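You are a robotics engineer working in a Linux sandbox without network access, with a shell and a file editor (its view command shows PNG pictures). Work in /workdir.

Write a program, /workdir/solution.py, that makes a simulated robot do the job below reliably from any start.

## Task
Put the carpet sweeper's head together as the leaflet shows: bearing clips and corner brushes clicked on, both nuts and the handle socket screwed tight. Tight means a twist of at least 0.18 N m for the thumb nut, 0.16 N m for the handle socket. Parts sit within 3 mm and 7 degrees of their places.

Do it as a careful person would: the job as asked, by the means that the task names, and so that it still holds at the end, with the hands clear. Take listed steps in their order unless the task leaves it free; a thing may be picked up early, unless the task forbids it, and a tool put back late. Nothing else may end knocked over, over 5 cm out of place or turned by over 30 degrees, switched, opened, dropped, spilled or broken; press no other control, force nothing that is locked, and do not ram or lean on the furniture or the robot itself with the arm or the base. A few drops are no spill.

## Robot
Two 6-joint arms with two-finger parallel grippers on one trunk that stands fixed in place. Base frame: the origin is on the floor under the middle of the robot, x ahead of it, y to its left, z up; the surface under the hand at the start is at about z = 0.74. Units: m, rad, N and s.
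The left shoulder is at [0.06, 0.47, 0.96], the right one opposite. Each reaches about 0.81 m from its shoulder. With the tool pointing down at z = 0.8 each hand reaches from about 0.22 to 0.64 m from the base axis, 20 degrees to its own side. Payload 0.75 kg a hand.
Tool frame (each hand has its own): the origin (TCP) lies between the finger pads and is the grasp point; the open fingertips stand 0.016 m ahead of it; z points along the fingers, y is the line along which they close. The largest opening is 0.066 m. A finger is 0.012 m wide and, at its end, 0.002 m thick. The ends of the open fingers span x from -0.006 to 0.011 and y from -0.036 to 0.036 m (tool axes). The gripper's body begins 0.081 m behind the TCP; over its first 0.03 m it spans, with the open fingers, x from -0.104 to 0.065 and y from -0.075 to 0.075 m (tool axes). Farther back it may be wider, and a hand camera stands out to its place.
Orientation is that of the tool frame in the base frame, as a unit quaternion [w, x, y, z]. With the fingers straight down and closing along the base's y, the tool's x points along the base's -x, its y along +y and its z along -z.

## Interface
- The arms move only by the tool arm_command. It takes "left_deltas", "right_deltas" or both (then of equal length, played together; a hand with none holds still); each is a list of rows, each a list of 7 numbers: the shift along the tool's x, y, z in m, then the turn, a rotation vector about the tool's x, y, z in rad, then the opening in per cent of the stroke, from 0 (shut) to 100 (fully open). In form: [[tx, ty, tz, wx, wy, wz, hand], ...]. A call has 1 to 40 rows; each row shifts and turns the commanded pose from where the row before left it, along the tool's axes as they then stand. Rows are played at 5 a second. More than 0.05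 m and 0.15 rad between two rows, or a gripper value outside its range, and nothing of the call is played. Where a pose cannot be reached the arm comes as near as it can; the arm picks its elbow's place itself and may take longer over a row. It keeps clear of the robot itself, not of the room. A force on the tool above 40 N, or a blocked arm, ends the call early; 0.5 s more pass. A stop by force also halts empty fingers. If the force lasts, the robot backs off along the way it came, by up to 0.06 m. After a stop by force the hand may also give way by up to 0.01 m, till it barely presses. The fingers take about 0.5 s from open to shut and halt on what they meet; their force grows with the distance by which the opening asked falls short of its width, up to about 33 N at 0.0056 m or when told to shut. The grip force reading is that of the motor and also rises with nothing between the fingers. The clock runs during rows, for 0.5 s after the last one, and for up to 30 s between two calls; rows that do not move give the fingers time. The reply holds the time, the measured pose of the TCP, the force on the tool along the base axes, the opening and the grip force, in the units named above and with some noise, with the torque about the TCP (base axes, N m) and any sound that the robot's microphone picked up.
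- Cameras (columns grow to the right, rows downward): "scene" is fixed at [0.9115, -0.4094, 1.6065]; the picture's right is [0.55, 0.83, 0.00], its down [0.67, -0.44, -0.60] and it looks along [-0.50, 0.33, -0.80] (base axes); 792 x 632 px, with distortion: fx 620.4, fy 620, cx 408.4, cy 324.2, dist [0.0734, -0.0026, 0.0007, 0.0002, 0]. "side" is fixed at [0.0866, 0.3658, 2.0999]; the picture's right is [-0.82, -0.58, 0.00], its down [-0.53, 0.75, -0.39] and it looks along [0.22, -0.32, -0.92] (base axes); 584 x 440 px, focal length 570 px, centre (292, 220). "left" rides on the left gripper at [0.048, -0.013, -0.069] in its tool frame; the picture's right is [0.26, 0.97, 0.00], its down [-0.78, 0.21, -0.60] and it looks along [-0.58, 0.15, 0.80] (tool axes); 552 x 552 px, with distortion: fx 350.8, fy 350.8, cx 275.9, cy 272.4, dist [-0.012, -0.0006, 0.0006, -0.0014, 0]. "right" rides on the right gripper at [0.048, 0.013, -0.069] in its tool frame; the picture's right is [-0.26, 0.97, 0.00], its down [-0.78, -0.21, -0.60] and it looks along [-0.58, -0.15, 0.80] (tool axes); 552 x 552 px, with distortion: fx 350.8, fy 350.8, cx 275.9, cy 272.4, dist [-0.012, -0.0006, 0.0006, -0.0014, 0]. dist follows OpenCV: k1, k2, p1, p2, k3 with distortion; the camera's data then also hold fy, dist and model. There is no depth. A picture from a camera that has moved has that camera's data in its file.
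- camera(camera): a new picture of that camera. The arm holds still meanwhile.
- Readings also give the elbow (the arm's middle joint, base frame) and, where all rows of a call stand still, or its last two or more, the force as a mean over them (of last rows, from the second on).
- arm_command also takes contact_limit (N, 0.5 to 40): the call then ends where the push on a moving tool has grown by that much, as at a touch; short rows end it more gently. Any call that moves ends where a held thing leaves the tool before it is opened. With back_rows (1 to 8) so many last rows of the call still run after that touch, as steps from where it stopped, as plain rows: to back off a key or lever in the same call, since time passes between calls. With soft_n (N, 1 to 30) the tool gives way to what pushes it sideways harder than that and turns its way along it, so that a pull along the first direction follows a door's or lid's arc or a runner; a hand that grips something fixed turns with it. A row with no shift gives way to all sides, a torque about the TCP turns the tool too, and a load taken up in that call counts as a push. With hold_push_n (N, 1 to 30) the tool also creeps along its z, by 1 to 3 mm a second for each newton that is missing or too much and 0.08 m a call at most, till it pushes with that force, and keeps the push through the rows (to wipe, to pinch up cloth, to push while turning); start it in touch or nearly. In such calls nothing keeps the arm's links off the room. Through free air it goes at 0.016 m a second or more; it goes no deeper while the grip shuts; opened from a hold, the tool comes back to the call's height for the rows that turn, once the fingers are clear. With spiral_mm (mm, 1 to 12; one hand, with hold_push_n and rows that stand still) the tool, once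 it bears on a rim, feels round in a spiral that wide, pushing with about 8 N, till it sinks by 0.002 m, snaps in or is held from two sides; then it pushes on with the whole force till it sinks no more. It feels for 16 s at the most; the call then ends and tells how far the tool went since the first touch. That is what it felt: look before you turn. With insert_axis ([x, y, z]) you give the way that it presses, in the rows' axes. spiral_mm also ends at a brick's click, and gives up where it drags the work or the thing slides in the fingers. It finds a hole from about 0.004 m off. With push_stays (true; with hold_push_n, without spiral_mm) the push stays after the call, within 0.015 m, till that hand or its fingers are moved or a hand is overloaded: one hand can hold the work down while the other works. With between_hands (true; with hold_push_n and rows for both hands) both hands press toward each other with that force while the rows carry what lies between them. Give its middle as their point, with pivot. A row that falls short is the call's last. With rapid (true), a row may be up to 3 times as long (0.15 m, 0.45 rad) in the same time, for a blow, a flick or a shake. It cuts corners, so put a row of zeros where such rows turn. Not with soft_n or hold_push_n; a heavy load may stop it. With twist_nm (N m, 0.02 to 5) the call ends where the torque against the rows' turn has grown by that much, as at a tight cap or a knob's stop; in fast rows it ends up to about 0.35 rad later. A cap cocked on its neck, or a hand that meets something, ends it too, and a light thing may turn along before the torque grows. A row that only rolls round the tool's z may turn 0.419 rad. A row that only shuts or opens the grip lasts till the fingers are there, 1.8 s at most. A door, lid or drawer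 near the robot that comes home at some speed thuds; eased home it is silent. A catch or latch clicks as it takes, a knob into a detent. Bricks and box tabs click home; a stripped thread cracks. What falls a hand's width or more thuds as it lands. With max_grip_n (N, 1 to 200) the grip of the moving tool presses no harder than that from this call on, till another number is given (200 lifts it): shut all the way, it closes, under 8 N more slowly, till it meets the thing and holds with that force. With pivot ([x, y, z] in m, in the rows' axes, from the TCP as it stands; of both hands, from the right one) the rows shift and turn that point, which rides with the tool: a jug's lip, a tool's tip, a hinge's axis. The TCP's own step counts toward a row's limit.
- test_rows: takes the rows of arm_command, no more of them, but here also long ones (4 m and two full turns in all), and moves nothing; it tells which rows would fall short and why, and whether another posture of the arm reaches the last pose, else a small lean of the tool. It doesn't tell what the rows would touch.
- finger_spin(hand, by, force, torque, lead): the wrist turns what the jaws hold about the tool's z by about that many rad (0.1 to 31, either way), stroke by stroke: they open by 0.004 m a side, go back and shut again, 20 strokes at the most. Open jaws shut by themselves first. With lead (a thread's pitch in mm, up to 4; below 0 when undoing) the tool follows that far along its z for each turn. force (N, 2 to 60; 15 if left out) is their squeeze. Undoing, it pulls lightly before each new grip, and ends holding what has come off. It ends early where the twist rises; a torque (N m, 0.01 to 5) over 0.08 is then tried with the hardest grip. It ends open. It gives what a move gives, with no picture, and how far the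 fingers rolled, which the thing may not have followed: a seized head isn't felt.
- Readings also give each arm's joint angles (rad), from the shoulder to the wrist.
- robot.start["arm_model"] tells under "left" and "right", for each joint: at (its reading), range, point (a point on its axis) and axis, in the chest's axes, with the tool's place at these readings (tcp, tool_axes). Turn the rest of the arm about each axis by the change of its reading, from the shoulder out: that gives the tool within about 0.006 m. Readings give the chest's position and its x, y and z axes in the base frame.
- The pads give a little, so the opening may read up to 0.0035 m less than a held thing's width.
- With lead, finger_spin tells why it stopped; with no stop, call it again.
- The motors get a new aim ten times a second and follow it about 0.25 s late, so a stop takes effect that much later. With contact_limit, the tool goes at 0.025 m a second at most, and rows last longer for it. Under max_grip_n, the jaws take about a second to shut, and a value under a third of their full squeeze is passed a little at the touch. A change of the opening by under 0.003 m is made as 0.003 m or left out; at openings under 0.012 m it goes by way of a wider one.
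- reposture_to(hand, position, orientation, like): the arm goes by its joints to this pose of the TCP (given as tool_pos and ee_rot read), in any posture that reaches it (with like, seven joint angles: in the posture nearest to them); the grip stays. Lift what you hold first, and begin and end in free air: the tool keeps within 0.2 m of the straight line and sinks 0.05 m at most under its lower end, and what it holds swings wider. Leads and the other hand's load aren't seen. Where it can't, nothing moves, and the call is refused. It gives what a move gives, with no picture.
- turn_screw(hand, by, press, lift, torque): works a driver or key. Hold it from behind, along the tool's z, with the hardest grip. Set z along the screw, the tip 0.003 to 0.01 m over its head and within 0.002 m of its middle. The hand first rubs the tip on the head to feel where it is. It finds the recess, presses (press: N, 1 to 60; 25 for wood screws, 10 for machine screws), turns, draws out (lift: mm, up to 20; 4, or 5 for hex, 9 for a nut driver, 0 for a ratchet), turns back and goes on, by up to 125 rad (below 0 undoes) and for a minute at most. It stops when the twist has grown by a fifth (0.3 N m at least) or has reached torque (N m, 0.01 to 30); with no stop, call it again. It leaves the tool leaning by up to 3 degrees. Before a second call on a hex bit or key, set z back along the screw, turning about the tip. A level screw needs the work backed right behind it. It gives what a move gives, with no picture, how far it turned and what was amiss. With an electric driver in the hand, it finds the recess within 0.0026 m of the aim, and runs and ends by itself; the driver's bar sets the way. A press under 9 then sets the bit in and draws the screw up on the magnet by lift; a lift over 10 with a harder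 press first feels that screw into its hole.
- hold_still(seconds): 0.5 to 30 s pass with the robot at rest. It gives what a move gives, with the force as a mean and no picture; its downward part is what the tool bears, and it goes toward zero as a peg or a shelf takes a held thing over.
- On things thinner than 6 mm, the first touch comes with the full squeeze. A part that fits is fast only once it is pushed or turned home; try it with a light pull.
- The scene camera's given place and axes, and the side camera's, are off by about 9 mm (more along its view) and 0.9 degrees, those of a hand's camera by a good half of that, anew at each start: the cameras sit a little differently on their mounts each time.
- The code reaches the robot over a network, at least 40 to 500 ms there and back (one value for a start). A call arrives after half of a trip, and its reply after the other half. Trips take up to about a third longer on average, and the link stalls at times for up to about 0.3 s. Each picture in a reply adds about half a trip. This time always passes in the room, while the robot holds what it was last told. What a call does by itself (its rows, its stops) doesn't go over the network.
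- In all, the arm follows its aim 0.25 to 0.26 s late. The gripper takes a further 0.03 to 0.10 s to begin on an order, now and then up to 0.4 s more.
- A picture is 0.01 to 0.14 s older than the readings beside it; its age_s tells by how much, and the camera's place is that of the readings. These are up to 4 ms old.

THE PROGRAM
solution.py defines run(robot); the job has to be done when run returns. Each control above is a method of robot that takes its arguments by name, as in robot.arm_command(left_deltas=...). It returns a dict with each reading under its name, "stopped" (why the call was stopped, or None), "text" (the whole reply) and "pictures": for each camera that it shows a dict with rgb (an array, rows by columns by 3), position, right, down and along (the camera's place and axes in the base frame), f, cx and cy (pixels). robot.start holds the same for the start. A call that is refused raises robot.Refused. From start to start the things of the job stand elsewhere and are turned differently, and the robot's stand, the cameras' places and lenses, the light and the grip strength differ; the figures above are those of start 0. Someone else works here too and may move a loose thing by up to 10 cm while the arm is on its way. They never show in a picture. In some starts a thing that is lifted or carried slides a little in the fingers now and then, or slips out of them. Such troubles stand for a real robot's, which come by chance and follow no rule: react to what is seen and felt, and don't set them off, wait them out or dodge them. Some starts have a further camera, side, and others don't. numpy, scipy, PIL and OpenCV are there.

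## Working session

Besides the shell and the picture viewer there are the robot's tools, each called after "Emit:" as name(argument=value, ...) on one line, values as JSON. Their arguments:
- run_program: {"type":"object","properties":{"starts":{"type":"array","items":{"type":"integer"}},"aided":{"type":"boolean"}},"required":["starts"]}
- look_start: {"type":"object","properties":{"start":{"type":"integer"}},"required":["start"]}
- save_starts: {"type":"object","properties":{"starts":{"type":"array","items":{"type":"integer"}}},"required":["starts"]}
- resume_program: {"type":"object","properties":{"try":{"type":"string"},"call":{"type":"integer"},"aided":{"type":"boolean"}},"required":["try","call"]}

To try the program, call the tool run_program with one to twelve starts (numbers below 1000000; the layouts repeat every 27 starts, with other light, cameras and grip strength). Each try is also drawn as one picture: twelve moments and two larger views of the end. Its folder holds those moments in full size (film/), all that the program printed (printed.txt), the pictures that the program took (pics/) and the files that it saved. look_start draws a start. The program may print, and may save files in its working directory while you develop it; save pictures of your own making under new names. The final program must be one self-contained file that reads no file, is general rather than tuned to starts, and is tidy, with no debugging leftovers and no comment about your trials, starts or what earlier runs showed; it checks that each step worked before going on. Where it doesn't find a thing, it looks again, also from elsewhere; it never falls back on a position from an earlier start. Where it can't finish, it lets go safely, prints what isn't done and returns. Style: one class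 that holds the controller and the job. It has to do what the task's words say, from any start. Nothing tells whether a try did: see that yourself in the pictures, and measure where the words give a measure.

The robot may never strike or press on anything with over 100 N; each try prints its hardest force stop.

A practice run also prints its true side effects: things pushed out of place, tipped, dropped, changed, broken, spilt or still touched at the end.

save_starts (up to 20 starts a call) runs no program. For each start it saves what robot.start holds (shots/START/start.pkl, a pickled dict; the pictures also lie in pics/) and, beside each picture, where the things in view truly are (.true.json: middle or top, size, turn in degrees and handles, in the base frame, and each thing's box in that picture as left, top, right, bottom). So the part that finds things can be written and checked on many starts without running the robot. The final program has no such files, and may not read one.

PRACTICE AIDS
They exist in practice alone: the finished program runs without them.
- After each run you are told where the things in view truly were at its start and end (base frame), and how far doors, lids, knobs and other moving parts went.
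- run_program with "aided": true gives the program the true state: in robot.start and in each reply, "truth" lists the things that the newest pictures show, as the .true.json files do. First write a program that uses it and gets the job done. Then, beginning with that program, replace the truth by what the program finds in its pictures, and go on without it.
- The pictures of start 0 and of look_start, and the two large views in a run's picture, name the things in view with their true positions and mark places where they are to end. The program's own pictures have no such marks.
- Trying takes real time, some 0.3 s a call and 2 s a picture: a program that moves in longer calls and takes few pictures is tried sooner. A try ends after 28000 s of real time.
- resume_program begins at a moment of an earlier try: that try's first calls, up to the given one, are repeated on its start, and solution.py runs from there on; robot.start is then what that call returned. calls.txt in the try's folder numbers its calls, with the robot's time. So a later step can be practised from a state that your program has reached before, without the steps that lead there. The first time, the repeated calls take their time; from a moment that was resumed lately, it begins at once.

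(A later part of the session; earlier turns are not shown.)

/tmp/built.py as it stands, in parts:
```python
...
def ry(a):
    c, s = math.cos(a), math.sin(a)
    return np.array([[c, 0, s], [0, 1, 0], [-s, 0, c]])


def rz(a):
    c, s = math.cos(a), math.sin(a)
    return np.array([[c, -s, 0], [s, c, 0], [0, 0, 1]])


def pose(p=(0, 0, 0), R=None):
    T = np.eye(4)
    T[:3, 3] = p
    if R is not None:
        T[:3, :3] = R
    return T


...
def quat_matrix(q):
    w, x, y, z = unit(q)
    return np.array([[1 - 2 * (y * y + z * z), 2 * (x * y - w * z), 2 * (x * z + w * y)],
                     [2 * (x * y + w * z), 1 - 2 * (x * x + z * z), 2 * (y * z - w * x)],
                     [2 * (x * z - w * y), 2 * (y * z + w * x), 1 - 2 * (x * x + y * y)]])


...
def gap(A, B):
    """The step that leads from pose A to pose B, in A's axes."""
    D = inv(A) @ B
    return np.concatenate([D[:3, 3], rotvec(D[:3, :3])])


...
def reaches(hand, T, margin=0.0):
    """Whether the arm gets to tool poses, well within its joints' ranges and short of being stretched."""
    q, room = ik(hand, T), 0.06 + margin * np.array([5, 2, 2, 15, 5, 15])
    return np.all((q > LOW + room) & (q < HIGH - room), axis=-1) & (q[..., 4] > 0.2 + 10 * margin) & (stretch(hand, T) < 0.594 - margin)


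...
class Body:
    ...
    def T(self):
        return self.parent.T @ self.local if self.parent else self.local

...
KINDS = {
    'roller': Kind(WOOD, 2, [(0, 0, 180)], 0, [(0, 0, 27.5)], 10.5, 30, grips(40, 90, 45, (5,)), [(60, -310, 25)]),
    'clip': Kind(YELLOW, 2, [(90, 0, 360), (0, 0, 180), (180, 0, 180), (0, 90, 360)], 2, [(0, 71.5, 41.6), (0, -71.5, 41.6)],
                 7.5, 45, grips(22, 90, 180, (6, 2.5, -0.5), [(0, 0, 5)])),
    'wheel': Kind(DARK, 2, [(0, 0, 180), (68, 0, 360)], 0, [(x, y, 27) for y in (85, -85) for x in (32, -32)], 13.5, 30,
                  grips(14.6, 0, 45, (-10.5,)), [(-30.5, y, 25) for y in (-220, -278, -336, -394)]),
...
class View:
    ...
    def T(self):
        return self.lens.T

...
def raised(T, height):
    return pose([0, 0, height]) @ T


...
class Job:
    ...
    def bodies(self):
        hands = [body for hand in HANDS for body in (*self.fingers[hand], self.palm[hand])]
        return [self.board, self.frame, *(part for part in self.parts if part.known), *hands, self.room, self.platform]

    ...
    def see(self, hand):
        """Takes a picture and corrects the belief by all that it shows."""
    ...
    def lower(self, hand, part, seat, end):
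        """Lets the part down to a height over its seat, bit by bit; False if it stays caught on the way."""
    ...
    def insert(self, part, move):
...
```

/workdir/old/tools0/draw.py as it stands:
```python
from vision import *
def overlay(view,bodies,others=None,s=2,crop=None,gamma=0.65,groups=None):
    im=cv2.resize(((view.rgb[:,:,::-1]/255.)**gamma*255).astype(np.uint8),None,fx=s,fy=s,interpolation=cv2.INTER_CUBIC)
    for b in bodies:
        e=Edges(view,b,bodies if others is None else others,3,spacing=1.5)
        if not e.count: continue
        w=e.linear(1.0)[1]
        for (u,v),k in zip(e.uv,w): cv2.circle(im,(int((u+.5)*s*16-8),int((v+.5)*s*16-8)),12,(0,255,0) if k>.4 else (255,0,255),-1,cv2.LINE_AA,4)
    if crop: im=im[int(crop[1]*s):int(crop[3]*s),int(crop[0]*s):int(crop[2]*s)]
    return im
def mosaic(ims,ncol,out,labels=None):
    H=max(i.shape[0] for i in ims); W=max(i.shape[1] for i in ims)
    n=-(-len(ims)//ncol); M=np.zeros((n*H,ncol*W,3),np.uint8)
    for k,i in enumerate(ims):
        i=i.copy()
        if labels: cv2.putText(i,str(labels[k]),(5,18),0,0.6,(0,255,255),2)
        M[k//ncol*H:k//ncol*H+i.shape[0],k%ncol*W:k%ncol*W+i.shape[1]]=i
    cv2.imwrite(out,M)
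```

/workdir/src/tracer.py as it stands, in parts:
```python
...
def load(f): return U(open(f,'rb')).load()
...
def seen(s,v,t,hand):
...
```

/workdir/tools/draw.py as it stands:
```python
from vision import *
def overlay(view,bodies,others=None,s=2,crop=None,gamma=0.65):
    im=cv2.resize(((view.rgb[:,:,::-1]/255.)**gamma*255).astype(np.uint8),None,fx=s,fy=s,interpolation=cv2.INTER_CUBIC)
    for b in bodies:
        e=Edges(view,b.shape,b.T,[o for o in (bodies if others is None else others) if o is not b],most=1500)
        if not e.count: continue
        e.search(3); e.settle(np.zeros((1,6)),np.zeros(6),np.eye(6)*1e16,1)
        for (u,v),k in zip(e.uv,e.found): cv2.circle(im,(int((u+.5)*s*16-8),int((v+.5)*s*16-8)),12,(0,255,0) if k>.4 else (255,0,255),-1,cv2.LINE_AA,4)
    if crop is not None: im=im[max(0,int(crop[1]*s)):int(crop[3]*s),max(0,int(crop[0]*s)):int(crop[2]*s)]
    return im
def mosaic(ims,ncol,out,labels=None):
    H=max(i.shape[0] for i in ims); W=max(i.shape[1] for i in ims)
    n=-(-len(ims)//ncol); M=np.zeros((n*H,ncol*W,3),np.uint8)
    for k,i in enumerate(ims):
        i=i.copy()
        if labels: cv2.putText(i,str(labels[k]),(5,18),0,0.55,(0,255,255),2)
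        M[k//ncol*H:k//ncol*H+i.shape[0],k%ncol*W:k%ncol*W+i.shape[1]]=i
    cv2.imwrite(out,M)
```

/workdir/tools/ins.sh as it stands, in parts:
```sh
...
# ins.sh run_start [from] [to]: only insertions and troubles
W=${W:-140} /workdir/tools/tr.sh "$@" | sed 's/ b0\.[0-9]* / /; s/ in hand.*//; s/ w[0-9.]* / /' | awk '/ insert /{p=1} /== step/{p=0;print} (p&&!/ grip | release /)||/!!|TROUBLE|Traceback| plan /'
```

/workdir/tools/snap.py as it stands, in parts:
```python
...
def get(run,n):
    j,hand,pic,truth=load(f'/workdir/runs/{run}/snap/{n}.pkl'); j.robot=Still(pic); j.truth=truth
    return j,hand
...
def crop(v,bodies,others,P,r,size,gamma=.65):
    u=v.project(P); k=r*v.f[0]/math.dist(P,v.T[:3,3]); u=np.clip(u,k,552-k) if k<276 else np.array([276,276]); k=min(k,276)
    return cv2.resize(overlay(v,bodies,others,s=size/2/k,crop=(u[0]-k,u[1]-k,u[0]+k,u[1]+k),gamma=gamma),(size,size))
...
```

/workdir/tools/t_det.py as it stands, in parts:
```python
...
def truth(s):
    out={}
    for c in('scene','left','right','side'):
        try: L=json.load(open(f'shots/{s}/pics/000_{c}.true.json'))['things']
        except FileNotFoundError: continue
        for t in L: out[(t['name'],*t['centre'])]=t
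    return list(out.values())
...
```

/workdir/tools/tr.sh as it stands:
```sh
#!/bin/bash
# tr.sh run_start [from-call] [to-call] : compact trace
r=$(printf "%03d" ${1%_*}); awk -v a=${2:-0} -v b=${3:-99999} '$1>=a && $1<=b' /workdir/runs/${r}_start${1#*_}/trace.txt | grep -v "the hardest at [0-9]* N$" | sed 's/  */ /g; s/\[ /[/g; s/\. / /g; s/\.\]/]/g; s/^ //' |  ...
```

```bash
cd /workdir; for s in 101 109 110 111 114 116; do echo "== $s"; W=120 tools/tr.sh 33_$s | awk '/thread socket/{f=1} f' | grep "see r.*socket\|stroke" | head -22 | sed 's/\[(\[.*//; s/in hand.*//' | awk '{$2="";print}' | cut -c1-75 ; done | awk '/==/{n++;i=0} {a[n,++i]=$0; if(i>m)m=i} END{for(k=1;k<=n;k+=2){for(i=1;i<=m;i++) if(a[k,i]a[k+1,i]!="") printf "%-76s| %s\n",a[k,i],a[k+1,i]}}'
```

```text
== 101                                                                      | == 109
967  see r b0.75 f0.00 socket s0.62 err [-0.1 -0.4 26.5] [-0.3 0.2 -0.3]    | 905  see r b0.77 f0.00 socket s0.72 err [0 -2.4 25.1] [0.2 0.5 6.8]
969  see r b0.71 f0.00 socket s0.69 err [0.6 0.5 17.8] [0.1 -0.1 -0.3]      | 907  see r b0.81 f0.00 socket s0.75 err [0.9 -0.3 17.1] [0.2 -0.1 6.7]
971  see r b0.77 f0.00 socket s0.69 err [-0.8 -0.1 8.4] [-0.1 0.4 -0.1]     | 909  see r b0.82 f0.00 socket s0.74 err [-0.1 -1.2 15.6] [-0.1 0.1 6.8]
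978  see r b0.75 f0.00 socket:0.45                                          | 911  see r b0.82 f0.00 socket s0.74 err [0.2 -0.7 8.7] [-0.3 0.1 6.9]
978  stroke True [-0.5 -0.1 7.8] [-0 -0.1 -0.1] s0.45                       | 918  stroke True [0.6 -0.7 8 ] [-0 -0.1 6.9] s0.54
988  stroke True [-0.4 -0.2 7 ] [-0 -0.1 -0.1] s0.45                        | 928  stroke True [0.8 -0.7 7.3] [-0 -0.2 6.9] s0.54
1000  see r b0.76 f0.00 socket:0.44                                         | 938  stroke True [0.9 -0.7 6.4] [-0 -0.2 6.9] s0.55
1000  stroke True [-0.4 -0.3 5.9] [-0.1 -0.1 -0.1] s0.44                    | 948  stroke True [0.9 -0.7 5.6] [-0 -0.3 6.9] s0.56
1010  stroke True [-0.4 -0.3 4.9] [-0.1 -0.1 -0.1] s0.46                    | 959  stroke False [1.1 -0.6 5 ] [-0 -0.3 6.9] s0.55
1023  stroke False [-0.3 -0.3 4.4] [-0.1 -0.2 -0.1] s0.45                   | 974  stroke FIRM False [1.2 -0.6 4.9] [-0 -0.4 6.9] s0.54
1033  stroke FIRM False [-0.2 -0.3 4.4] [-0.2 -0.3 -0.1] s0.46              | 994  stroke False [1.2 -0.6 4.9] [-0 -0.4 6.9] s0.56
                                                                            | 1005  stroke FIRM False [1.2 -0.6 4.8] [-0 -0.4 6.9] s0.55
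                                                                            | 1023  stroke False [1.2 -0.6 4.6] [-0.1 -0.4 6.9] s0.54
                                                                            | 1033  stroke FIRM False [1.2 -0.6 4.8] [-0.1 -0.4 6.9] s0.56
                                                                            | 1053  stroke False [1.1 -0.6 4.7] [-0.1 -0.4 6.9] s0.56
                                                                            | 1063  stroke FIRM False [1.1 -0.6 5 ] [-0.1 -0.4 6.9] s0.53
                                                                            | 1081  stroke False [1.1 -0.6 4.7] [-0.1 -0.4 6.9] s0.54
                                                                            | 1092  stroke FIRM False [1 -0.5 4.6] [-0.1 -0.4 6.9] s0.55
                                                                            | 1111  stroke False [1 -0.6 4.5] [-0.1 -0.3 6.9] s0.56
                                                                            | 1120  stroke FIRM False [1 -0.5 4.7] [-0.1 -0.4 6.9] s0.55
                                                                            | 1137  stroke False [1 -0.6 3.7] [-0.1 -0.3 6.9] s0.56
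                                                                            | 1148  stroke FIRM False [0.9 -0.6 4.1] [-0.1 -0.3 6.9] s0.54
== 110                                                                      | == 111
945  see r b0.78 f0.00 socket s0.73 err [-1.2 0.6 26.6] [1.1 0.9 6 ]        | 995  see r b0.73 f0.00 socket s0.73 err [-0.8 -1.5 27.4] [0.7 0.4 4.6]
947  see r b0.78 f0.00 socket s0.75 err [-0.3 -0.4 17.4] [0.1 -0.1 6 ]      | 997  see r b0.69 f0.00 socket s0.74 err [0.3 0.2 17.4] [0.2 0.3 4.7]
949  see r b0.78 f0.00 socket s0.73 err [0.5 -0.1 9.2] [-0.2 0.1 6.1]       | 999  see r b0.68 f0.00 socket s0.70 err [0.4 -0.1 6.9] [-0.3 0.1 4.4]
956  stroke True [0.9 -0.1 7.7] [-0 0.1 6.1] s0.62                          | 1006  stroke True [0.6 -0 5.2] [0 0.1 4.5] s0.67
966  stroke True [1.1 -0.1 6.5] [-0 0.1 6.1] s0.62                          | 1018  stroke True [0.7 -0 3.7] [0 0.2 4.5] s0.78
976  stroke True [1.2 -0.2 5.4] [-0 0.1 6.1] s0.59                          | 1030  stroke True [0.8 0 2.7] [-0 0.2 4.5] s0.77
986  stroke True [1.3 -0.2 4.3] [-0 0.1 6.1] s0.59                          | 1041  stroke False [0.8 0.1 1.7] [-0 0.3 4.5] s0.79
997  stroke False [1.3 -0.2 3.6] [-0.1 0.1 6.1] s0.62                       | 1052  stroke FIRM False [0.8 0.1 1.6] [-0 0.3 4.6] s0.78
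1011  stroke FIRM False [1.4 -0.2 2.3] [-0.1 0.1 6.1] s0.75                 | 
== 114                                                                      | == 116
945  see r b0.73 f0.00 socket s0.73 err [0.4 0.2 26.8] [0.6 0.6 5.7]        | 915  see r b0.67 f0.00 socket s0.64 err [0.2 0.1 26.9] [-0.6 0.2 1.4]
947  see r b0.79 f0.00 socket s0.73 err [-0.1 -0.6 17.2] [0.2 0 5.6]        | 917  see r b0.66 f0.00 socket s0.65 err [-1.1 -0.2 15.4] [-0.3 0 1.4]
949  see r b0.80 f0.00 socket s0.73 err [-0.1 0.3 7.9] [-0.1 0.4 5.7]       | 919  see r b0.70 f0.00 socket s0.63 err [-1.3 -0 16.3] [-0.1 0.1 1.5]
956  stroke True [0 -0 6.1] [-0 0.1 5.6] s0.75                              | 921  see r b0.69 f0.00 socket s0.69 err [0.1 0.2 10.4] [0 -0 1.2]
966  stroke True [0 -0.1 4.7] [-0 0.2 5.6] s0.77                            | 928  see r b0.77 f0.00 socket:0.42
976  stroke True [0 -0.1 3.5] [-0 0.3 5.5] s0.76                            | 928  stroke True [0.4 0.3 9.7] [-0.1 -0.1 1.3] s0.42
986  stroke True [0 -0 2.4] [-0 0.3 5.5] s0.76                              | 938  stroke True [0.6 0.2 8.4] [-0.1 -0.3 1.3] s0.48
999  stroke False [0 0 1.7] [-0 0.4 5.5] s0.74                              | 950  stroke True [0.6 0.2 7.1] [-0.1 -0.3 1.3] s0.50
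1016  stroke FIRM False [0 0 1.6] [-0 0.4 5.5] s0.77                        | 960  stroke True [0.6 0.1 6 ] [-0.2 -0.4 1.3] s0.49
                                                                            | 971  stroke False [0.7 0.1 5.5] [-0.2 -0.4 1.3] s0.48
                                                                            | 982  stroke FIRM False [0.8 0.1 5.4] [-0.2 -0.4 1.3] s0.48
                                                                            | 989  see r b0.76 f0.00 brush:0.44 socket:0.44
                                                                            | 1002  stroke False [1 0.2 5.2] [-0.2 -0.5 1.3] s0.50
                                                                            | 1011  stroke FIRM False [1 0.2 5.1] [-0.2 -0.5 1.3] s0.51
                                                                            | 1028  stroke False [0.9 0.2 4.9] [-0.2 -0.5 1.3] s0.51
                                                                            | 1039  stroke FIRM False [0.9 0.1 4.6] [-0.3 -0.4 1.3] s0.52
                                                                            | 1046  see r b0.75 f0.00 socket:0.44
                                                                            | 1057  stroke False [0.8 0.2 4.1] [-0.3 -0.4 1.3] s0.52
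                                                                            | 1066  stroke FIRM False [0.8 0.1 4 ] [-0.3 -0.3 1.3] s0.49
```

```bash
cd /workdir; python tools/snap.py -c socket -n 4 -s 420 33_109:911,918,974 33_114:1016 33_116:921,928,982 33_101:1033
```

```text
(no output)
```

View /workdir/v/a.png

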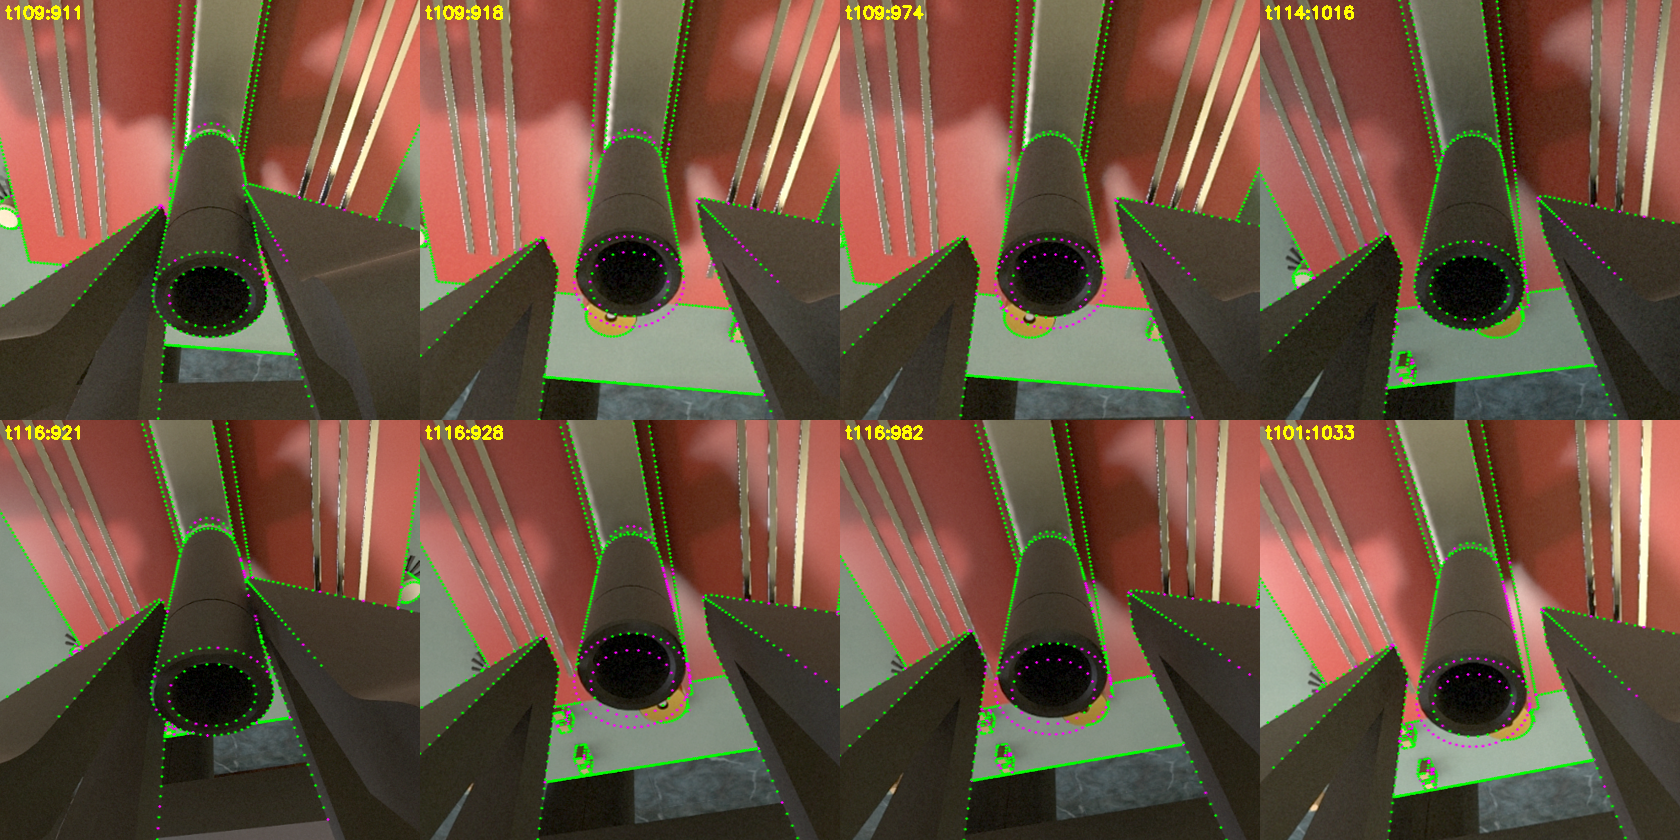

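```bash
cd /workdir; cat src/vision.py; cat tools/snap.py
```

```text
import numpy as np
import cv2
from shapes import *

# For each colour: the logarithms of red over green, of blue over green and of the brightness; then their spreads.
PALETTE = np.array([
    [-0.13, -0.15, 4.55, 0.025, 0.025, 0.30], [0.09, -0.25, 4.95, 0.025, 0.06, 0.30],
    [0.04, -0.08, 3.85, 0.04, 0.06, 0.45], [0.26, -0.47, 4.30, 0.05, 0.11, 0.40],
    [0.28, -1.30, 4.75, 0.05, 0.40, 0.33], [-0.42, 0.26, 4.20, 0.18, 0.11, 0.35],
    [1.00, -0.27, 4.35, 0.27, 0.09, 0.36], [0.04, -0.18, 4.75, 0.05, 0.11, 0.46],
    [0.08, -0.22, 4.90, 0.035, 0.09, 0.45], [0.28, -1.05, 4.60, 0.07, 0.28, 0.50],
    [0.02, -0.09, 4.55, 0.03, 0.05, 0.35], [0.10, -0.25, 4.40, 0.25, 0.35, 0.60],
    [0.04, -0.12, 3.75, 0.05, 0.07, 0.40], [0.10, -0.60, 5.35, 0.09, 0.20, 0.15]], np.float32)


def sample(image, uv):
    flat = uv.reshape(-1, uv.shape[-2], 2).astype(np.float32)
    found = cv2.remap(image, flat, None, cv2.INTER_LINEAR, borderMode=cv2.BORDER_REPLICATE)
    return found.reshape(uv.shape[:-1] + image.shape[2:])


def likeness(hue, colour):
    """Log likelihood of picture values under a colour."""
    centre, width = PALETTE[colour, :3], PALETTE[colour, 3:]
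    return -3 * np.log1p((((hue - centre) / width) ** 2).sum(-1) / 3) - np.log(width).sum(-1)


class View:
    """A picture, and the body of the camera that took it."""

    def __init__(self, picture, lens):
        self.lens = lens
        self.told = pose(picture['position'], rot(rotvec(np.array([picture[k] for k in ('right', 'down', 'along')]).T)))
        self.f = np.array([picture['f'], picture.get('fy', picture['f'])])
        self.c = np.array([picture['cx'], picture['cy']])
        self.dist = np.array(picture.get('dist', [0] * 5), float)
        self.rgb = np.asarray(picture['rgb'])
        self.size = np.array(self.rgb.shape[1::-1])
        self.tone = cv2.GaussianBlur(self.rgb.astype(np.float32), (0, 0), 0.7) + 8
        red, green, blue = cv2.split(self.tone)
        self.hue = np.log(cv2.merge([red / green, blue / green, (red + green + blue) / 3]))
        off, cast = self.hue[::6, ::6].reshape(-1, 3) - PALETTE[MAT, :3], np.zeros(3)
        for width in (0.08, 0.06, 0.04, 0.04):
            w = np.exp(-0.5 * (((off - cast) / [width, width, 0.3]) ** 2).sum(1))
            cast = w @ off / (w.sum() + 30)
        self.hue -= cast.astype(np.float32)

    @property
    def T(self):
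        return self.lens.T

    def pixels(self, X):
        """Pixels of points given in the camera's axes."""
        p = X[..., :2] / np.maximum(X[..., 2:], 1e-3)
        x, y = p[..., 0], p[..., 1]
        r2 = np.minimum(x * x + y * y, 4)
        k1, k2, p1, p2 = self.dist[:4]
        bend = np.stack([2 * p1 * x * y + p2 * (r2 + 2 * x * x), p1 * (r2 + 2 * y * y) + 2 * p2 * x * y], -1)
        return (p * (1 + k1 * r2 + k2 * r2 * r2)[..., None] + bend * (r2 < 4)[..., None]) * self.f + self.c

    def project(self, P):
        return self.pixels(apply(inv(self.T), P))

    def rays(self, uv):
        """Directions through pixels, in the board's axes."""
        X = np.ones((len(uv), 3))
        X[:, :2] = (uv - self.c) / self.f
        for _ in range(2):
            X[:, :2] += (uv - self.pixels(X)) / self.f
        return X @ self.T[:3, :3].T

    def grid(self, step):
        return np.mgrid[step // 2:self.size[1]:step, step // 2:self.size[0]:step][::-1].reshape(2, -1).T.astype(float)

    def shows(self, uv):
        return np.all((uv > 3) & (uv < self.size - 4), axis=-1)

    def cast(self, bodies, rays, shrink=0.0):
        """Depth and colour of what each ray meets first."""
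        depth, colour, eye = np.full(len(rays), np.inf), np.full(len(rays), ANY), self.T[:3, 3]
        for body in bodies:
            T = body.T
            d, c = body.shape.cast((eye - T[:3, 3]) @ T[:3, :3], rays @ T[:3, :3], shrink)
            nearer = d < depth
            depth[nearer], colour[nearer] = d[nearer], c[nearer]
        return depth, colour

    def seams(self, T):
        """How clearly the two fine seams of the socket show where they would if it lay at T."""
        eye = apply(inv(T), self.T[:3, 3])
        turn, z = np.meshgrid(math.atan2(eye[1], eye[0]) + np.linspace(-0.7, 0.7, 15), np.add.outer([-24.3, 20.2], np.arange(-10, 11) / 4))
        points = np.stack([12.2 * np.cos(turn), 12.2 * np.sin(turn), z], -1) / 1000
        grey = sample(self.hue[..., 2], self.project(apply(T, points))).mean(1).reshape(2, -1)
        return np.clip((np.minimum(grey[:, :-8], grey[:, 8:]) - grey[:, 4:-4]).max(1), 0, 0.1).sum()

    def fit(self, body, others, doubt):
        """Lays a body's edges on the picture's: the step there, the doubt left and the share of edges found."""
        edges = Edges(self, body.shape, body.T, others)
        if edges.count < 12:
            return np.zeros(6), doubt, None
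        swing = np.sqrt(np.percentile(((edges.slope @ doubt) * edges.slope).sum(1), 85))
        reach, firm, step = int(np.clip(2.5 * swing + 2, 3, 26)), np.linalg.inv(doubt), np.zeros(6)
        starts = np.random.default_rng(0).multivariate_normal(step, doubt, 2 * reach - 5) * (np.arange(2 * reach - 5) > 0)[:, None]
        for reach in (reach, 3):
            if step.any():
                edges = Edges(self, body.shape, body.T @ step_of(step), others)
                if edges.count < 12:
                    return np.zeros(6), doubt, None
            edges.search(reach)
            change, left, support = edges.settle(starts, step, firm, max(reach / 5, 1.2))
            step, starts = gap(body.T, body.T @ step_of(step) @ step_of(change)), np.zeros((1, 6))
        return step, left, support


class Edges:
    """The edge points of a shape that a view should show, and the picture's edges near each."""

    def __init__(self, view, shape, T, others, most=450):
        M = inv(view.T) @ T
        k = shape.outline(inv(M)[:3, 3])
        X = apply(M, shape.point[k])
        uv = view.pixels(X)
        along = (view.pixels(X + 0.1 * shape.tangent[k] @ M[:3, :3].T) - uv) * 10
        share = np.minimum(np.linalg.norm(along, axis=1) / 2.5, 1) * (X[:, 2] > 0.015) * view.shows(uv)
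        i = np.flatnonzero(np.arange(len(k)) * 0.618034 % 1 < share * min(1, 2 * most / (share.sum() + 1)))
        scene = [Body('', T, shape=shape), *others]
        i = i[view.cast(scene, X[i] @ view.T[:3, :3].T, 1.5e-4)[0] > 1 - 6e-4 / X[i, 2]]
        self.view, self.scene, self.count = view, scene, len(i)
        X = self.X = X[i]
        self.uv, self.along = uv[i], unit(along[i])
        self.normal = self.along[:, ::-1] * [1, -1]
        g = self.normal * view.f / X[:, 2:]
        g = np.column_stack([g, -(g * X[:, :2]).sum(1) / X[:, 2]]) @ M[:3, :3]
        self.slope = np.hstack([g, np.cross(shape.point[k[i]], g)])

    def search(self, reach):
        """Finds the best edges of the picture within so many pixels of each point."""
        steps = np.arange(-reach - 2, reach + 3)
        line = self.uv[:, None] + steps[:, None] * self.normal[:, None]
        tones = [sample(self.view.tone, line + s * self.along[:, None]) for s in (-1.5, 0, 1.5)]
        tone = sum(tones) / 3
        rise = np.linalg.norm(tone[:, 2:] - tone[:, :-2], axis=2)
        before, here, after = rise[:, :-2], rise[:, 1:-1], rise[:, 2:]
        cross = np.linalg.norm(tones[2] - tones[0], axis=2)[:, 2:-2]
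        strength = np.maximum((here - 0.7 * cross) / (tone[:, 2:-2].mean(2) + 14) - 0.03, 0)
        strength *= (here >= before) * (here > after) * self.view.shows(line[:, 2:-2]) / (strength + 0.15)
        strength *= self._sense(sample(self.view.hue, line))
        offset = steps[2:-2] + 0.5 * (after - before) / np.maximum(2 * here - before - after, 1e-6)
        best = np.argsort(-strength, axis=1)[:, :2 + reach // 3]
        self.strength = np.take_along_axis(strength, best, 1)
        self.offset = np.clip(np.take_along_axis(offset, best, 1), -reach - 1, reach + 1)

    def sides(self):
        """The colours that should lie behind and ahead of each point."""
        rays = self.view.rays(np.vstack([self.uv + s * self.normal for s in (-1.5, 1.5)]))
        return self.view.cast(self.scene, rays)[1].reshape(2, -1)

    def _sense(self, hue):
        """How well the change of colour along each line suits the two sides of the edge."""
        a, b = self.sides()
        change = PALETTE[b, :3] - PALETTE[a, :3]
        weight = change / (PALETTE[a, 3:] ** 2 + PALETTE[b, 3:] ** 2)
        full = (weight * change).sum(1)[:, None]
        share = ((hue[:, 4:] - hue[:, :-4]) * weight[:, None]).sum(2) / (full + 1e-6)
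        return np.where((full > 5) & (np.maximum(a, b) < ANY)[:, None], np.clip(0.2 + 2 * share, 0.05, 1), 1)

    def settle(self, starts, behind, firm, blur):
        """Slides the shape from each start to the nearest edges, and gives the best outcome."""
        for sigma in np.geomspace(blur, 0.9, 7):
            miss = (starts @ self.slope.T)[..., None] - self.offset
            w = self.strength * np.exp(-0.5 * (miss / sigma) ** 2)
            total = w.sum(2)
            scale = 1 / (total + 0.12) / (4 * sigma ** 2)
            H = firm + (self.slope.T * (total * scale)[:, None]) @ self.slope
            pull = ((w * miss).sum(2) * scale) @ self.slope + (starts + behind) @ firm
            starts = starts - np.linalg.solve(H, pull[..., None])[..., 0]
        best = np.argmax(np.log(total + 0.12).sum(1) / 4 - (((starts + behind) @ firm) * (starts + behind)).sum(1) / 2)
        self.found = total[best] / (total[best] + 0.12)
        return starts[best], np.linalg.inv(H[best]), self.found.mean()
"""snap.py [-c kind] [-n cols] [-s size] run:call ... : replays see() on snapshots and draws the belief."""
import sys; sys.path[:0]=['/workdir/src','/workdir/tools']
from tracer import *
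from draw import *
class Still:
    def __init__(s,r): s.r=r
    def camera(s,camera): return s.r
def get(run,n):
    j,hand,pic,truth=load(f'/workdir/runs/{run}/snap/{n}.pkl'); j.robot=Still(pic); j.truth=truth
    return j,hand
def name(a):
    run,n=a.split(':'); r,s=run.split('_'); return f'{int(r):03d}_start{s}',n
def crop(v,bodies,others,P,r,size,gamma=.65):
    u=v.project(P); k=r*v.f[0]/math.dist(P,v.T[:3,3]); u=np.clip(u,k,552-k) if k<276 else np.array([276,276]); k=min(k,276)
    return cv2.resize(overlay(v,bodies,others,s=size/2/k,crop=(u[0]-k,u[1]-k,u[0]+k,u[1]+k),gamma=gamma),(size,size))
if __name__=='__main__':
    import argparse; ap=argparse.ArgumentParser(); ap.add_argument('-c'); ap.add_argument('-n',type=int,default=3); ap.add_argument('-s',type=int,default=440); ap.add_argument('-z',type=float,default=1.5); ap.add_argument('-r',action='store_true'); ap.add_argument('-g',type=float,default=.65); ap.add_argument('a',nargs='+'); A=ap.parse_args()
    ims=[];lab=[]
    for a in A.a:
        run,ns=name(a)
        for n in ns.split(','):
            j,h=get(run,n); v=j.see(h); B=[b for b in j.bodies() if b.kind not in('room','platform','palm')]; D=[] if A.r else B
            if A.c:
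                p=j.load(h) or j.focus if A.c=='focus' else min((p for p in j.parts if p.kind==A.c and p.known),key=lambda p:np.abs(v.project(p.T[:3,3])-276).max())
                ims.append(crop(v,D,j.bodies(),p.T[:3,3],p.shape.radius*A.z,A.s,A.g))
            else: ims.append(overlay(v,D,j.bodies(),s=A.s/552,gamma=A.g))
            lab.append(f'{run[8:]}:{n}')
    mosaic(ims,min(A.n,len(ims)),'/workdir/v/a.png',lab)
```

```bash
cd /workdir; W=170 tools/tr.sh 33_103 | awk '/== step 6/{f=1} /== step 10/{f=0} f' | grep "see r.*err\|TROUBLE\|==\|!!\|feel" | cut -c1-130; python - <<'F'
import sys; sys.path.insert(0,'src')
from tracer import *
import glob
ns=sorted(int(f.split('/')[-1][:-4]) for f in glob.glob('runs/033_start103/snap/[0-9]*.pkl'))
prev={}
for n in ns:
    t=load(f'runs/033_start103/snap/{n}.pkl')[3]
    w=sorted((tuple(x['centre']),x['yaw']) for x in t if 'wheel' in x['name'] and abs(x['centre'][2]-.775)<.0015 and x['centre'][1]>-.3)
    for c,y in w:
        k=(round(c[0]/.03),round(c[1]/.05))
        if abs(prev.get(k,99)-y)>2: print(n,c,y)
        prev[k]=y
F
```

```text
360 592 == step 6 call 360
372 611 see r b0.81 f0.66 wheel s0.62 err [-0.5 0.8 61.8] [-0.1 -0.2 0.3] in hand [4.2 -0 26.1] pan:0.11
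374 613 see r b0.82 f0.64 wheel s0.61 err [0.3 0.2 17.4] [-0 0 0.3] in hand [4.2 -0 26.1] roller:0.45
377 617 see r b0.81 f0.64 wheel s0.56 err [-0.7 -0.1 0.3] [-0.2 -0 0.2] in hand [4.2 -0 26.1] pan:0.41
380 621 see r b0.81 f0.63 wheel s0.55 err [-0.7 -0.1 0.5] [0.1 -0 0.2] roller:0.43
380 621 == step 7 call 380
392 639 see r b0.77 f0.65 wheel s0.59 err [-0 -1.2 60.4] [0.2 0.5 0.4] in hand [3.3 0 25.6]
394 642 see r b0.78 f0.64 wheel s0.61 err [1.1 -1.1 16 ] [-0.1 -0.2 0.2] in hand [3.3 0 25.6]
396 643 see r b0.77 f0.63 wheel s0.63 err [0.6 -0.9 15.8] [-0.1 -0.1 0.2] in hand [3.3 0 25.5]
400 647 see r b0.76 f0.67 wheel s0.62 err [-0.6 0.2 0.4] [0.1 -0.3 -0.1] in hand [3.3 0 25.5]
403 651 see r b0.69 f0.64 wheel s0.56 err [-0.5 0.2 0.5] [0.4 -0.5 -0.4] roller:0.44
403 651 == step 8 call 403
415 668 see r b0.72 f0.70 wheel s0.59 err [-0.2 -1.5 59.1] [0.1 0.6 0.1] in hand [3.8 0 26.5]
417 670 see r b0.78 f0.60 wheel s0.58 err [0.3 -0.8 16.4] [-0.2 -0 0.3] in hand [3.9 0 26.4]
421 675 see r b0.84 f0.68 wheel s0.54 err [-0.1 -0.9 1.1] [-0.3 -0 0 ] in hand [3.9 0 26.3] roller:0.44
422 675 see r b0.82 f0.70 wheel s0.53 err [-0.1 -0.8 1.1] [-0.3 -0.1 -0 ] in hand [3.9 0 26.3]
425 679 see r b0.81 f0.61 wheel s0.52 err [-0.1 -0.6 0.8] [-1.2 -0.5 -0.1]
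425 679 == step 9 call 425
437 696 see r b0.68 f0.65 wheel s0.61 err [-0.8 -0.3 60.6] [0.3 0 0.3] in hand [4.4 0 25.8]
439 699 see r b0.76 f0.66 wheel s0.59 err [-0.1 -0.1 16.5] [-0.2 -0.3 -0.1] in hand [4.4 0.1 25.7]
443 704 see r b0.76 f0.68 wheel s0.59 err [-0.5 -0.6 1.4] [-0.1 0.1 0.1] in hand [4.4 0.1 25.7]
444 704 see r b0.73 f0.69 wheel s0.58 err [-0.3 -0.4 1.3] [-0.1 -0.1 -0 ] in hand [4.4 0.1 25.6]
447 708 see r b0.79 f0.61 wheel s0.58 err [-0.1 -0.3 0.8] [-0.3 -0.7 -0.1]
377 (0.492, -0.067, 0.775) -8.0
400 (0.429, -0.06, 0.775) -8.0
421 (0.474, -0.237, 0.776) -8.0
425 (0.474, -0.236, 0.775) -16.0
443 (0.41, -0.23, 0.776) -7.0
```

```bash
cd /workdir; python - <<'F'
import sys; sys.path[:0]=['src','tools']
from snap import *
ims=[];lab=[]
for n in (421,422,425,437,443,447):
    j,h=get('033_start103',n); v=j.see(h); P=(j.frame.T@KINDS['wheel'].seats[2])[:3,3]
    B=[b for b in j.bodies() if b.kind in('wheel','frame')]
    ims.append(crop(v,B if n in(422,425,447) else [],j.bodies(),P,.04,500)); lab.append(str(n))
    print(n,[(x['centre'],x['yaw']) for x in j.truth if 'wheel' in x['name']])
print(j.truth[1])
mosaic(ims,3,'/workdir/v/a.png',lab)
F
```

```text
421 [([0.492, -0.067, 0.775], -6.0), ([0.429, -0.06, 0.775], -7.0), ([0.474, -0.237, 0.776], -8.0), ([0.376, -0.535, 0.773], -7.0)]
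422 [([0.492, -0.067, 0.775], -6.0), ([0.429, -0.06, 0.775], -7.0), ([0.474, -0.237, 0.776], -8.0), ([0.376, -0.535, 0.773], -7.0)]
425 [([0.492, -0.067, 0.775], -6.0), ([0.429, -0.06, 0.775], -7.0), ([0.474, -0.236, 0.775], -16.0), ([0.376, -0.535, 0.773], -7.0)]
437 [([0.492, -0.067, 0.775], -6.0), ([0.429, -0.06, 0.775], -7.0), ([0.474, -0.236, 0.775], -16.0), ([0.41, -0.229, 0.835], -5.0)]
443 [([0.492, -0.067, 0.775], -5.0), ([0.429, -0.06, 0.775], -6.0), ([0.474, -0.237, 0.775], -15.0), ([0.41, -0.23, 0.776], -7.0)]
447 [([0.492, -0.067, 0.775], -6.0), ([0.429, -0.06, 0.775], -7.0), ([0.474, -0.236, 0.775], -16.0), ([0.411, -0.229, 0.775], -6.0)]
{'name': 'sweeper wheel', 'centre': [0.492, -0.067, 0.775], 'size': [0.046, 0.046, 0.029], 'yaw': -6.0, 'tilt': 90, 'foot_top_z': [0.748, 0.802]}
```

View /workdir/v/a.png

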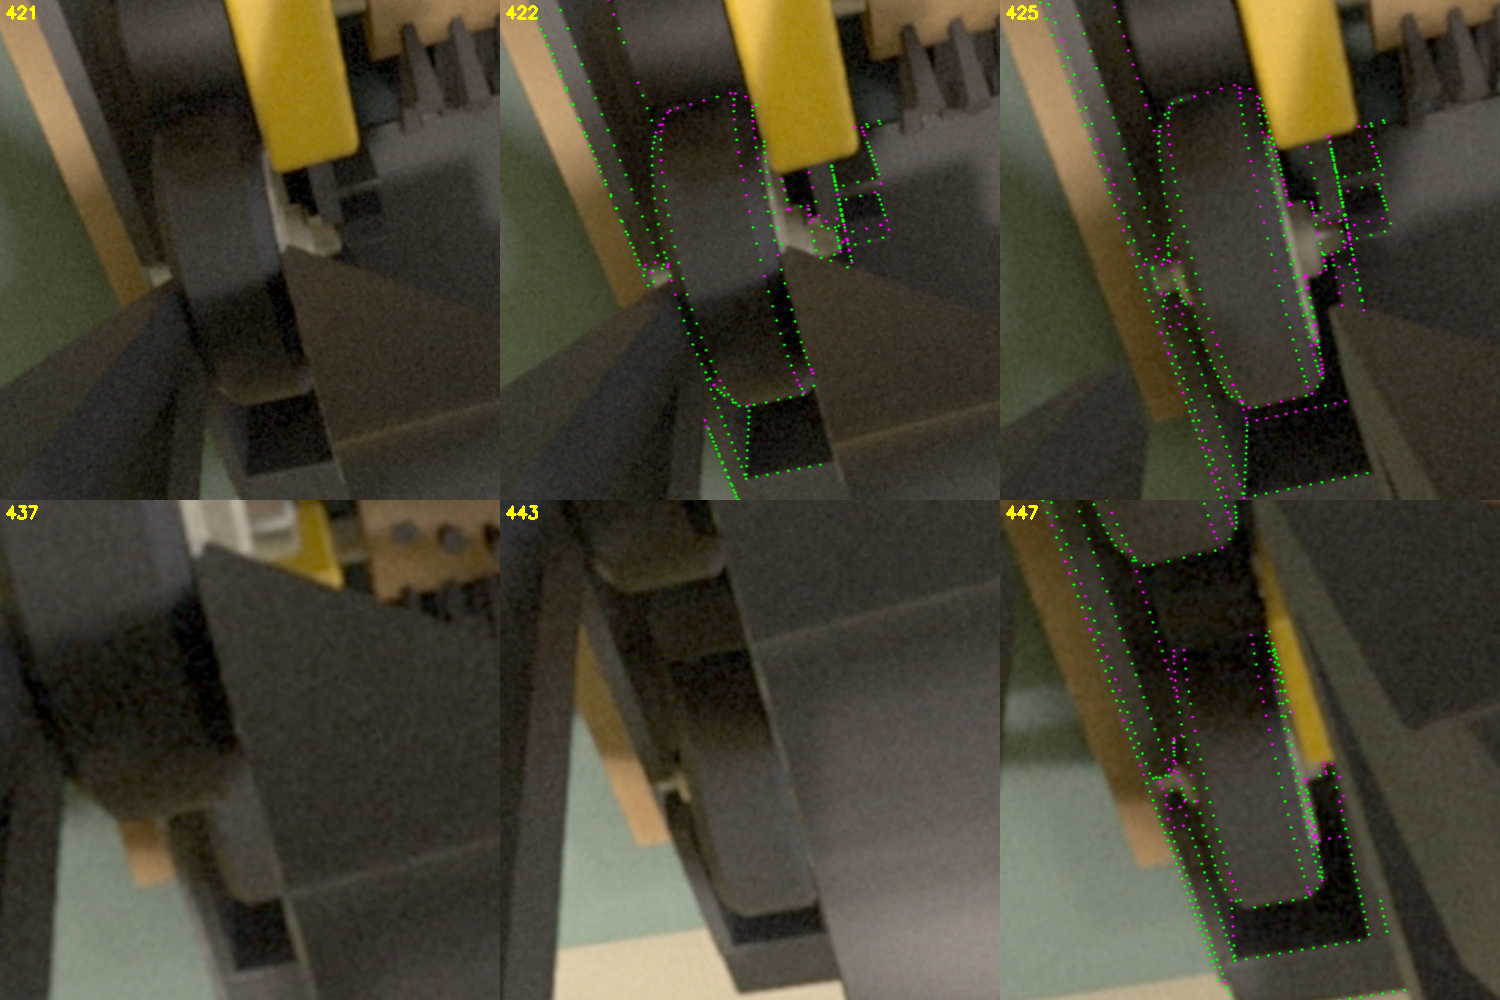

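```bash
cd /workdir; cat > solution.py <<'F'
import sys; sys.path.insert(0,'/workdir/src')
from tracer import *
def run(robot):
    r=robot.start; out=open('o.txt','w'); seen=set()
    for hand,y in (('right',-.39),('right',-.15)):
      C=pose(r[hand+'_tool_pos'],quat_matrix(r[hand+'_ee_rot']))
      for lean in (-45,-30,-15,0,20):
        row=[]
        for yaw in (0,90,180):
            best=None
            for x in np.arange(.27,.14,-.015):
                T=pose([x,y,.765],ry(-math.radians(lean))@rz(math.radians(yaw*.93))@ry(np.pi))
                if not reaches(hand,T): best=f'{best}ik'; break
                A=raised(T,.0); A[0,3]+=.08
                t=robot.test_rows(**{hand+'_deltas':[gap(C,A).tolist()+[60.],gap(A,T).tolist()+[60.]]})['text']
                key=''.join(c for c in t if not c.isdigit())[:80]
                if key not in seen: seen.add(key); print(x,lean,yaw,t[:400],file=out)
                if 'short' in t and 'no row' not in t.lower() and 'none' not in t.lower(): break
                best=round(x,3)
            row.append(best)
        print(hand,y,lean,row,file=out,flush=True)
F
```

```text
(no output)
```

Emit:
run_program(starts=[0], aided=true)

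```text
start 0: the program ran to its end; ended at 23 s after 153 calls; force stops 0; side effects: none; picture: runs/035_start0/film.png
truly, at the start (base frame, m): brush roller middle [0.62, -0.335, 0.773], turned 0.0 degrees; sweeper wheel middle [0.529, -0.245, 0.773], turned 0.0 degrees; sweeper wheel middle [0.529, -0.303, 0.773], turned 0.0 degrees; fluff pan middle [0.422, 0.353, 0.771], turned -74.0 degrees; brush comb middle [0.415, 0.135, 0.771], turned -90.0 degrees; sweeper wheel middle [0.529, -0.361, 0.773], turned 0.0 degrees; sweeper wheel middle [0.529, -0.419, 0.773], turned 0.0 degrees; fluff pan middle [0.352, 0.315, 0.771], turned -90.0 degrees; brush comb middle [0.355, 0.135, 0.771], turned -90.0 degrees; sweeper hood middle [0.57, 0.275, 0.772], turned -90.0 degrees; handle yoke middle [0.415, -0.085, 0.775], turned 0.0 degrees; bearing clip middle [0.4, -0.324, 0.752], turned -68.0 degrees; corner brush middle [0.381, -0.243, 0.759], turned -104.0 degrees; thumb nut middle [0.314, 0.085, 0.752], turned 154.0 degrees; bearing clip middle [0.453, -0.189, 0.752], turned 113.0 degrees; corner brush middle [0.392, -0.46, 0.759], turned 90.0 degrees
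truly, at the end (base frame, m): brush roller middle [0.62, -0.335, 0.773], turned 0.0 degrees; sweeper wheel middle [0.529, -0.245, 0.773], turned 0.0 degrees; sweeper wheel middle [0.529, -0.303, 0.773], turned 0.0 degrees; fluff pan middle [0.422, 0.353, 0.771], turned -74.0 degrees; brush comb middle [0.415, 0.135, 0.771], turned -90.0 degrees; sweeper wheel middle [0.529, -0.361, 0.773], turned 0.0 degrees; sweeper wheel middle [0.529, -0.419, 0.773], turned 0.0 degrees; fluff pan middle [0.352, 0.315, 0.771], turned -90.0 degrees; brush comb middle [0.355, 0.135, 0.771], turned -90.0 degrees; sweeper hood middle [0.57, 0.275, 0.772], turned -90.0 degrees; handle yoke middle [0.415, -0.085, 0.775], turned 0.0 degrees; bearing clip middle [0.4, -0.324, 0.752], turned -68.0 degrees; corner brush middle [0.381, -0.243, 0.759], turned -104.0 degrees; thumb nut middle [0.314, 0.085, 0.752], turned 154.0 degrees; bearing clip middle [0.453, -0.189, 0.752], turned 113.0 degrees; corner brush middle [0.392, -0.46, 0.759], turned 90.0 degrees
```

```bash
cd /workdir; cat runs/035_start0/o.txt | cut -c1-420
```

```text
0.27 -45 0 every row is in reach
0.17999999999999994 -45 0 right hand would fall short: row 2 (row 2: the arm would meet the robot's body; short by 0.004 m and 0.0 rad; no clear posture reaches the last pose from here)
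right -0.39 -45 [np.float64(0.195), np.float64(0.21), np.float64(0.195)]
right -0.39 -30 [np.float64(0.195), np.float64(0.21), np.float64(0.195)]
right -0.39 -15 [np.float64(0.195), np.float64(0.225), np.float64(0.21)]
right -0.39 0 [np.float64(0.225), np.float64(0.24), np.float64(0.24)]
0.255 20 0 right hand would fall short: row 1, 2 (row 1: the arm can't take that pose from this posture; short by 0.008 m and 0.017 rad; no clear posture reaches the last pose from here; it does with the tool turned by [-0.175, 0.192, -0.07] rad about the base axes)
right -0.39 20 [np.float64(0.27), None, None]
right -0.15 -45 [np.float64(0.195), np.float64(0.21), np.float64(0.195)]
right -0.15 -30 [np.float64(0.195), np.float64(0.21), np.float64(0.195)]
right -0.15 -15 [np.float64(0.195), np.float64(0.225), np.float64(0.21)]
right -0.15 0 [np.float64(0.21), np.float64(0.24), np.float64(0.21)]
right -0.15 20 [np.float64(0.27), None, None]
```

```bash
cd /workdir; for s in 106 104 102 103; do echo "== $s"; W=130 tools/tr.sh 33_$s | grep "adopt\|plan\|TROUBLE\|drag" | awk '{$2="";print}' | grep -v "SEAT" | sed 's/lean.*cpu//' | head -30 | cut -c1-70 | paste - - | column -t -s$'\t'; done
```

```text
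== 106
== 104
== 102
== 103bash: column: command not found
bash: column: command not found
bash: column: command not found
bash: column: command not found
```

```bash
cd /workdir; for s in 106 104 102 103; do echo "== $s"; W=130 tools/tr.sh 33_$s | grep "adopt\|plan\|TROUBLE\|drag" | awk '{$2="";print}' | grep -v "SEAT\|wheel\|comb\|roller\|yoke" | sed 's/lean.*cpu//' | head -20 | cut -c1-70 | paste - - - ; done
```

```text
== 106
11  adopt clip [-149 -212 4]	14  adopt clip [20 -175 4]	17  adopt nut [-205 -61 8]
20  adopt socket [-190 -192 12]	32  adopt nut [-206 10 8]	44  adopt brush [-85 -450 8]
57  adopt hood [10 300 24]	63  adopt pan [-138 340 22]	69  adopt pan [-208 340 22]
93  adopt brush [-146 -447 8]	93  plan pan@[-208 340 23]t0 l>[-58 166 23]  0.3	111  plan brush@[-85 -450 8]t13 r>[-170 -370 11]  0.6
129  plan brush@[-146 -446 10]t26 r>[-130 -290 11]  0.5	147  plan nut@[-204 -61 7]t0 r>[-98 -362 7]  0.5	166  plan nut@[-205 10 7]t0 r>[-90 -178 7]  0.4
184  drag [-482 201 -748]	232  plan clip@[20 -175 4]t90 r>[54 -178 4]  1.5	252  plan clip@[54 -178 4]t90 r>[62 -162 14]  1.1
294  TROUBLE no way to bring the clip to its seat	297  TROUBLE no way to bring the clip to its seat	
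== 104
11  adopt clip [-165 -265 4]	14  adopt clip [-8 -170 4]	24  adopt nut [-223 51 8]
27  adopt nut [-227 -3 8]	31  adopt brush [-225 -194 10]	37  adopt socket [-240 -99 13]
58  adopt hood [-6 282 24]	64  adopt pan [-231 347 22]	76  adopt brush [-213 -483 3]
85  adopt pan [-138 340 22]	85  plan pan@[-231 347 23]t0 l>[-202 334 23]  0.2	103  plan socket@[-240 -99 12]t90 r>[-178 -370 40]  1.7
124  plan brush@[-225 -194 11]t0 r>[-114 -338 11]  0.6	142  plan brush@[-213 -483 3]t0 r>[-106 -202 11]  0.4	160  plan nut@[-223 51 7]t0 r>[-178 -202 7]  0.3
179  plan nut@[-227 -4 7]t0 r>[-106 -266 7]  0.4	199  drag [-470 196 -747]	254  plan clip@[-8 -170 4]t90 r>[38 -178 4]  1.7
274  plan clip@[38 -177 4]t90 r>[38 -194 14]  1.3	322  plan clip@[-165 -265 4]t90 r>[46 -170 4]  1.2	
== 102
11  adopt clip [-126 -255 4]	14  adopt socket [-193 -187 12]	17  adopt brush [-220 -317 10]
20  adopt clip [114 -282 0]	26  adopt brush [-107 -332 11]	32  adopt nut [-250 -22 2]
44  adopt nut [-158 61 8]	47  adopt hood [10 300 24]	61  adopt pan [-138 340 22]
67  adopt pan [-208 340 22]	67  plan pan@[-208 340 23]t0 l>[-58 166 23]  0.2	85  plan socket@[-193 -187 12]t90 r>[70 -170 40]  1.6
105  plan brush@[-220 -317 11]t0 r>[-98 -194 11]  0.5	123  plan nut@[-249 -22 1]t15 r>[-170 -202 7]  0.4	143  TROUBLE no way to bring the clip to its seat
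145  plan nut@[-170 -204 7]t0 r>[-170 -202 7]  0.3	165  TROUBLE no way to bring the clip to its seat	167  plan nut@[-170 -202 7]t0 r>[-170 -202 7]  0.4
187  TROUBLE no way to bring the clip to its seat	189  plan nut@[-170 -202 7]t0 r>[-170 -202 7]  0.4	
== 103
11  adopt clip [-89 -279 4]	17  adopt socket [-129 -311 12]	20  adopt brush [-206 -306 11]
23  adopt brush [-189 -389 11]	30  adopt nut [-260 -37 -0]	33  adopt nut [-250 155 2]
36  adopt clip [-89 -244 4]	58  adopt hood [10 300 24]	64  adopt pan [-226 329 22]
73  adopt pan [-127 396 22]	73  plan pan@[-226 329 23]t0 l>[-194 6 23]  0.2	91  plan pan@[-128 396 23]t0 l>[-58 166 23]  0.2
109  plan brush@[-206 -306 11]t0 r>[-162 -218 11]  0.6	128  plan brush@[-189 -389 11]t0 r>[-146 -378 11]  0.6	148  plan nut@[-260 -37 -1]t0 r>[-98 -186 7]  0.4
168  plan nut@[-249 154 1]t17 l>[-130 62 7]  0.7	189  drag [-457 100 -746]	239  plan clip@[-89 -244 4]t90 r>[38 -178 4]  2.5
259  plan clip@[38 -178 4]t90 r>[62 -338 14]  1.3	277  plan clip@[-89 -279 4]t90 r>[38 -178 4]  6.5	
```

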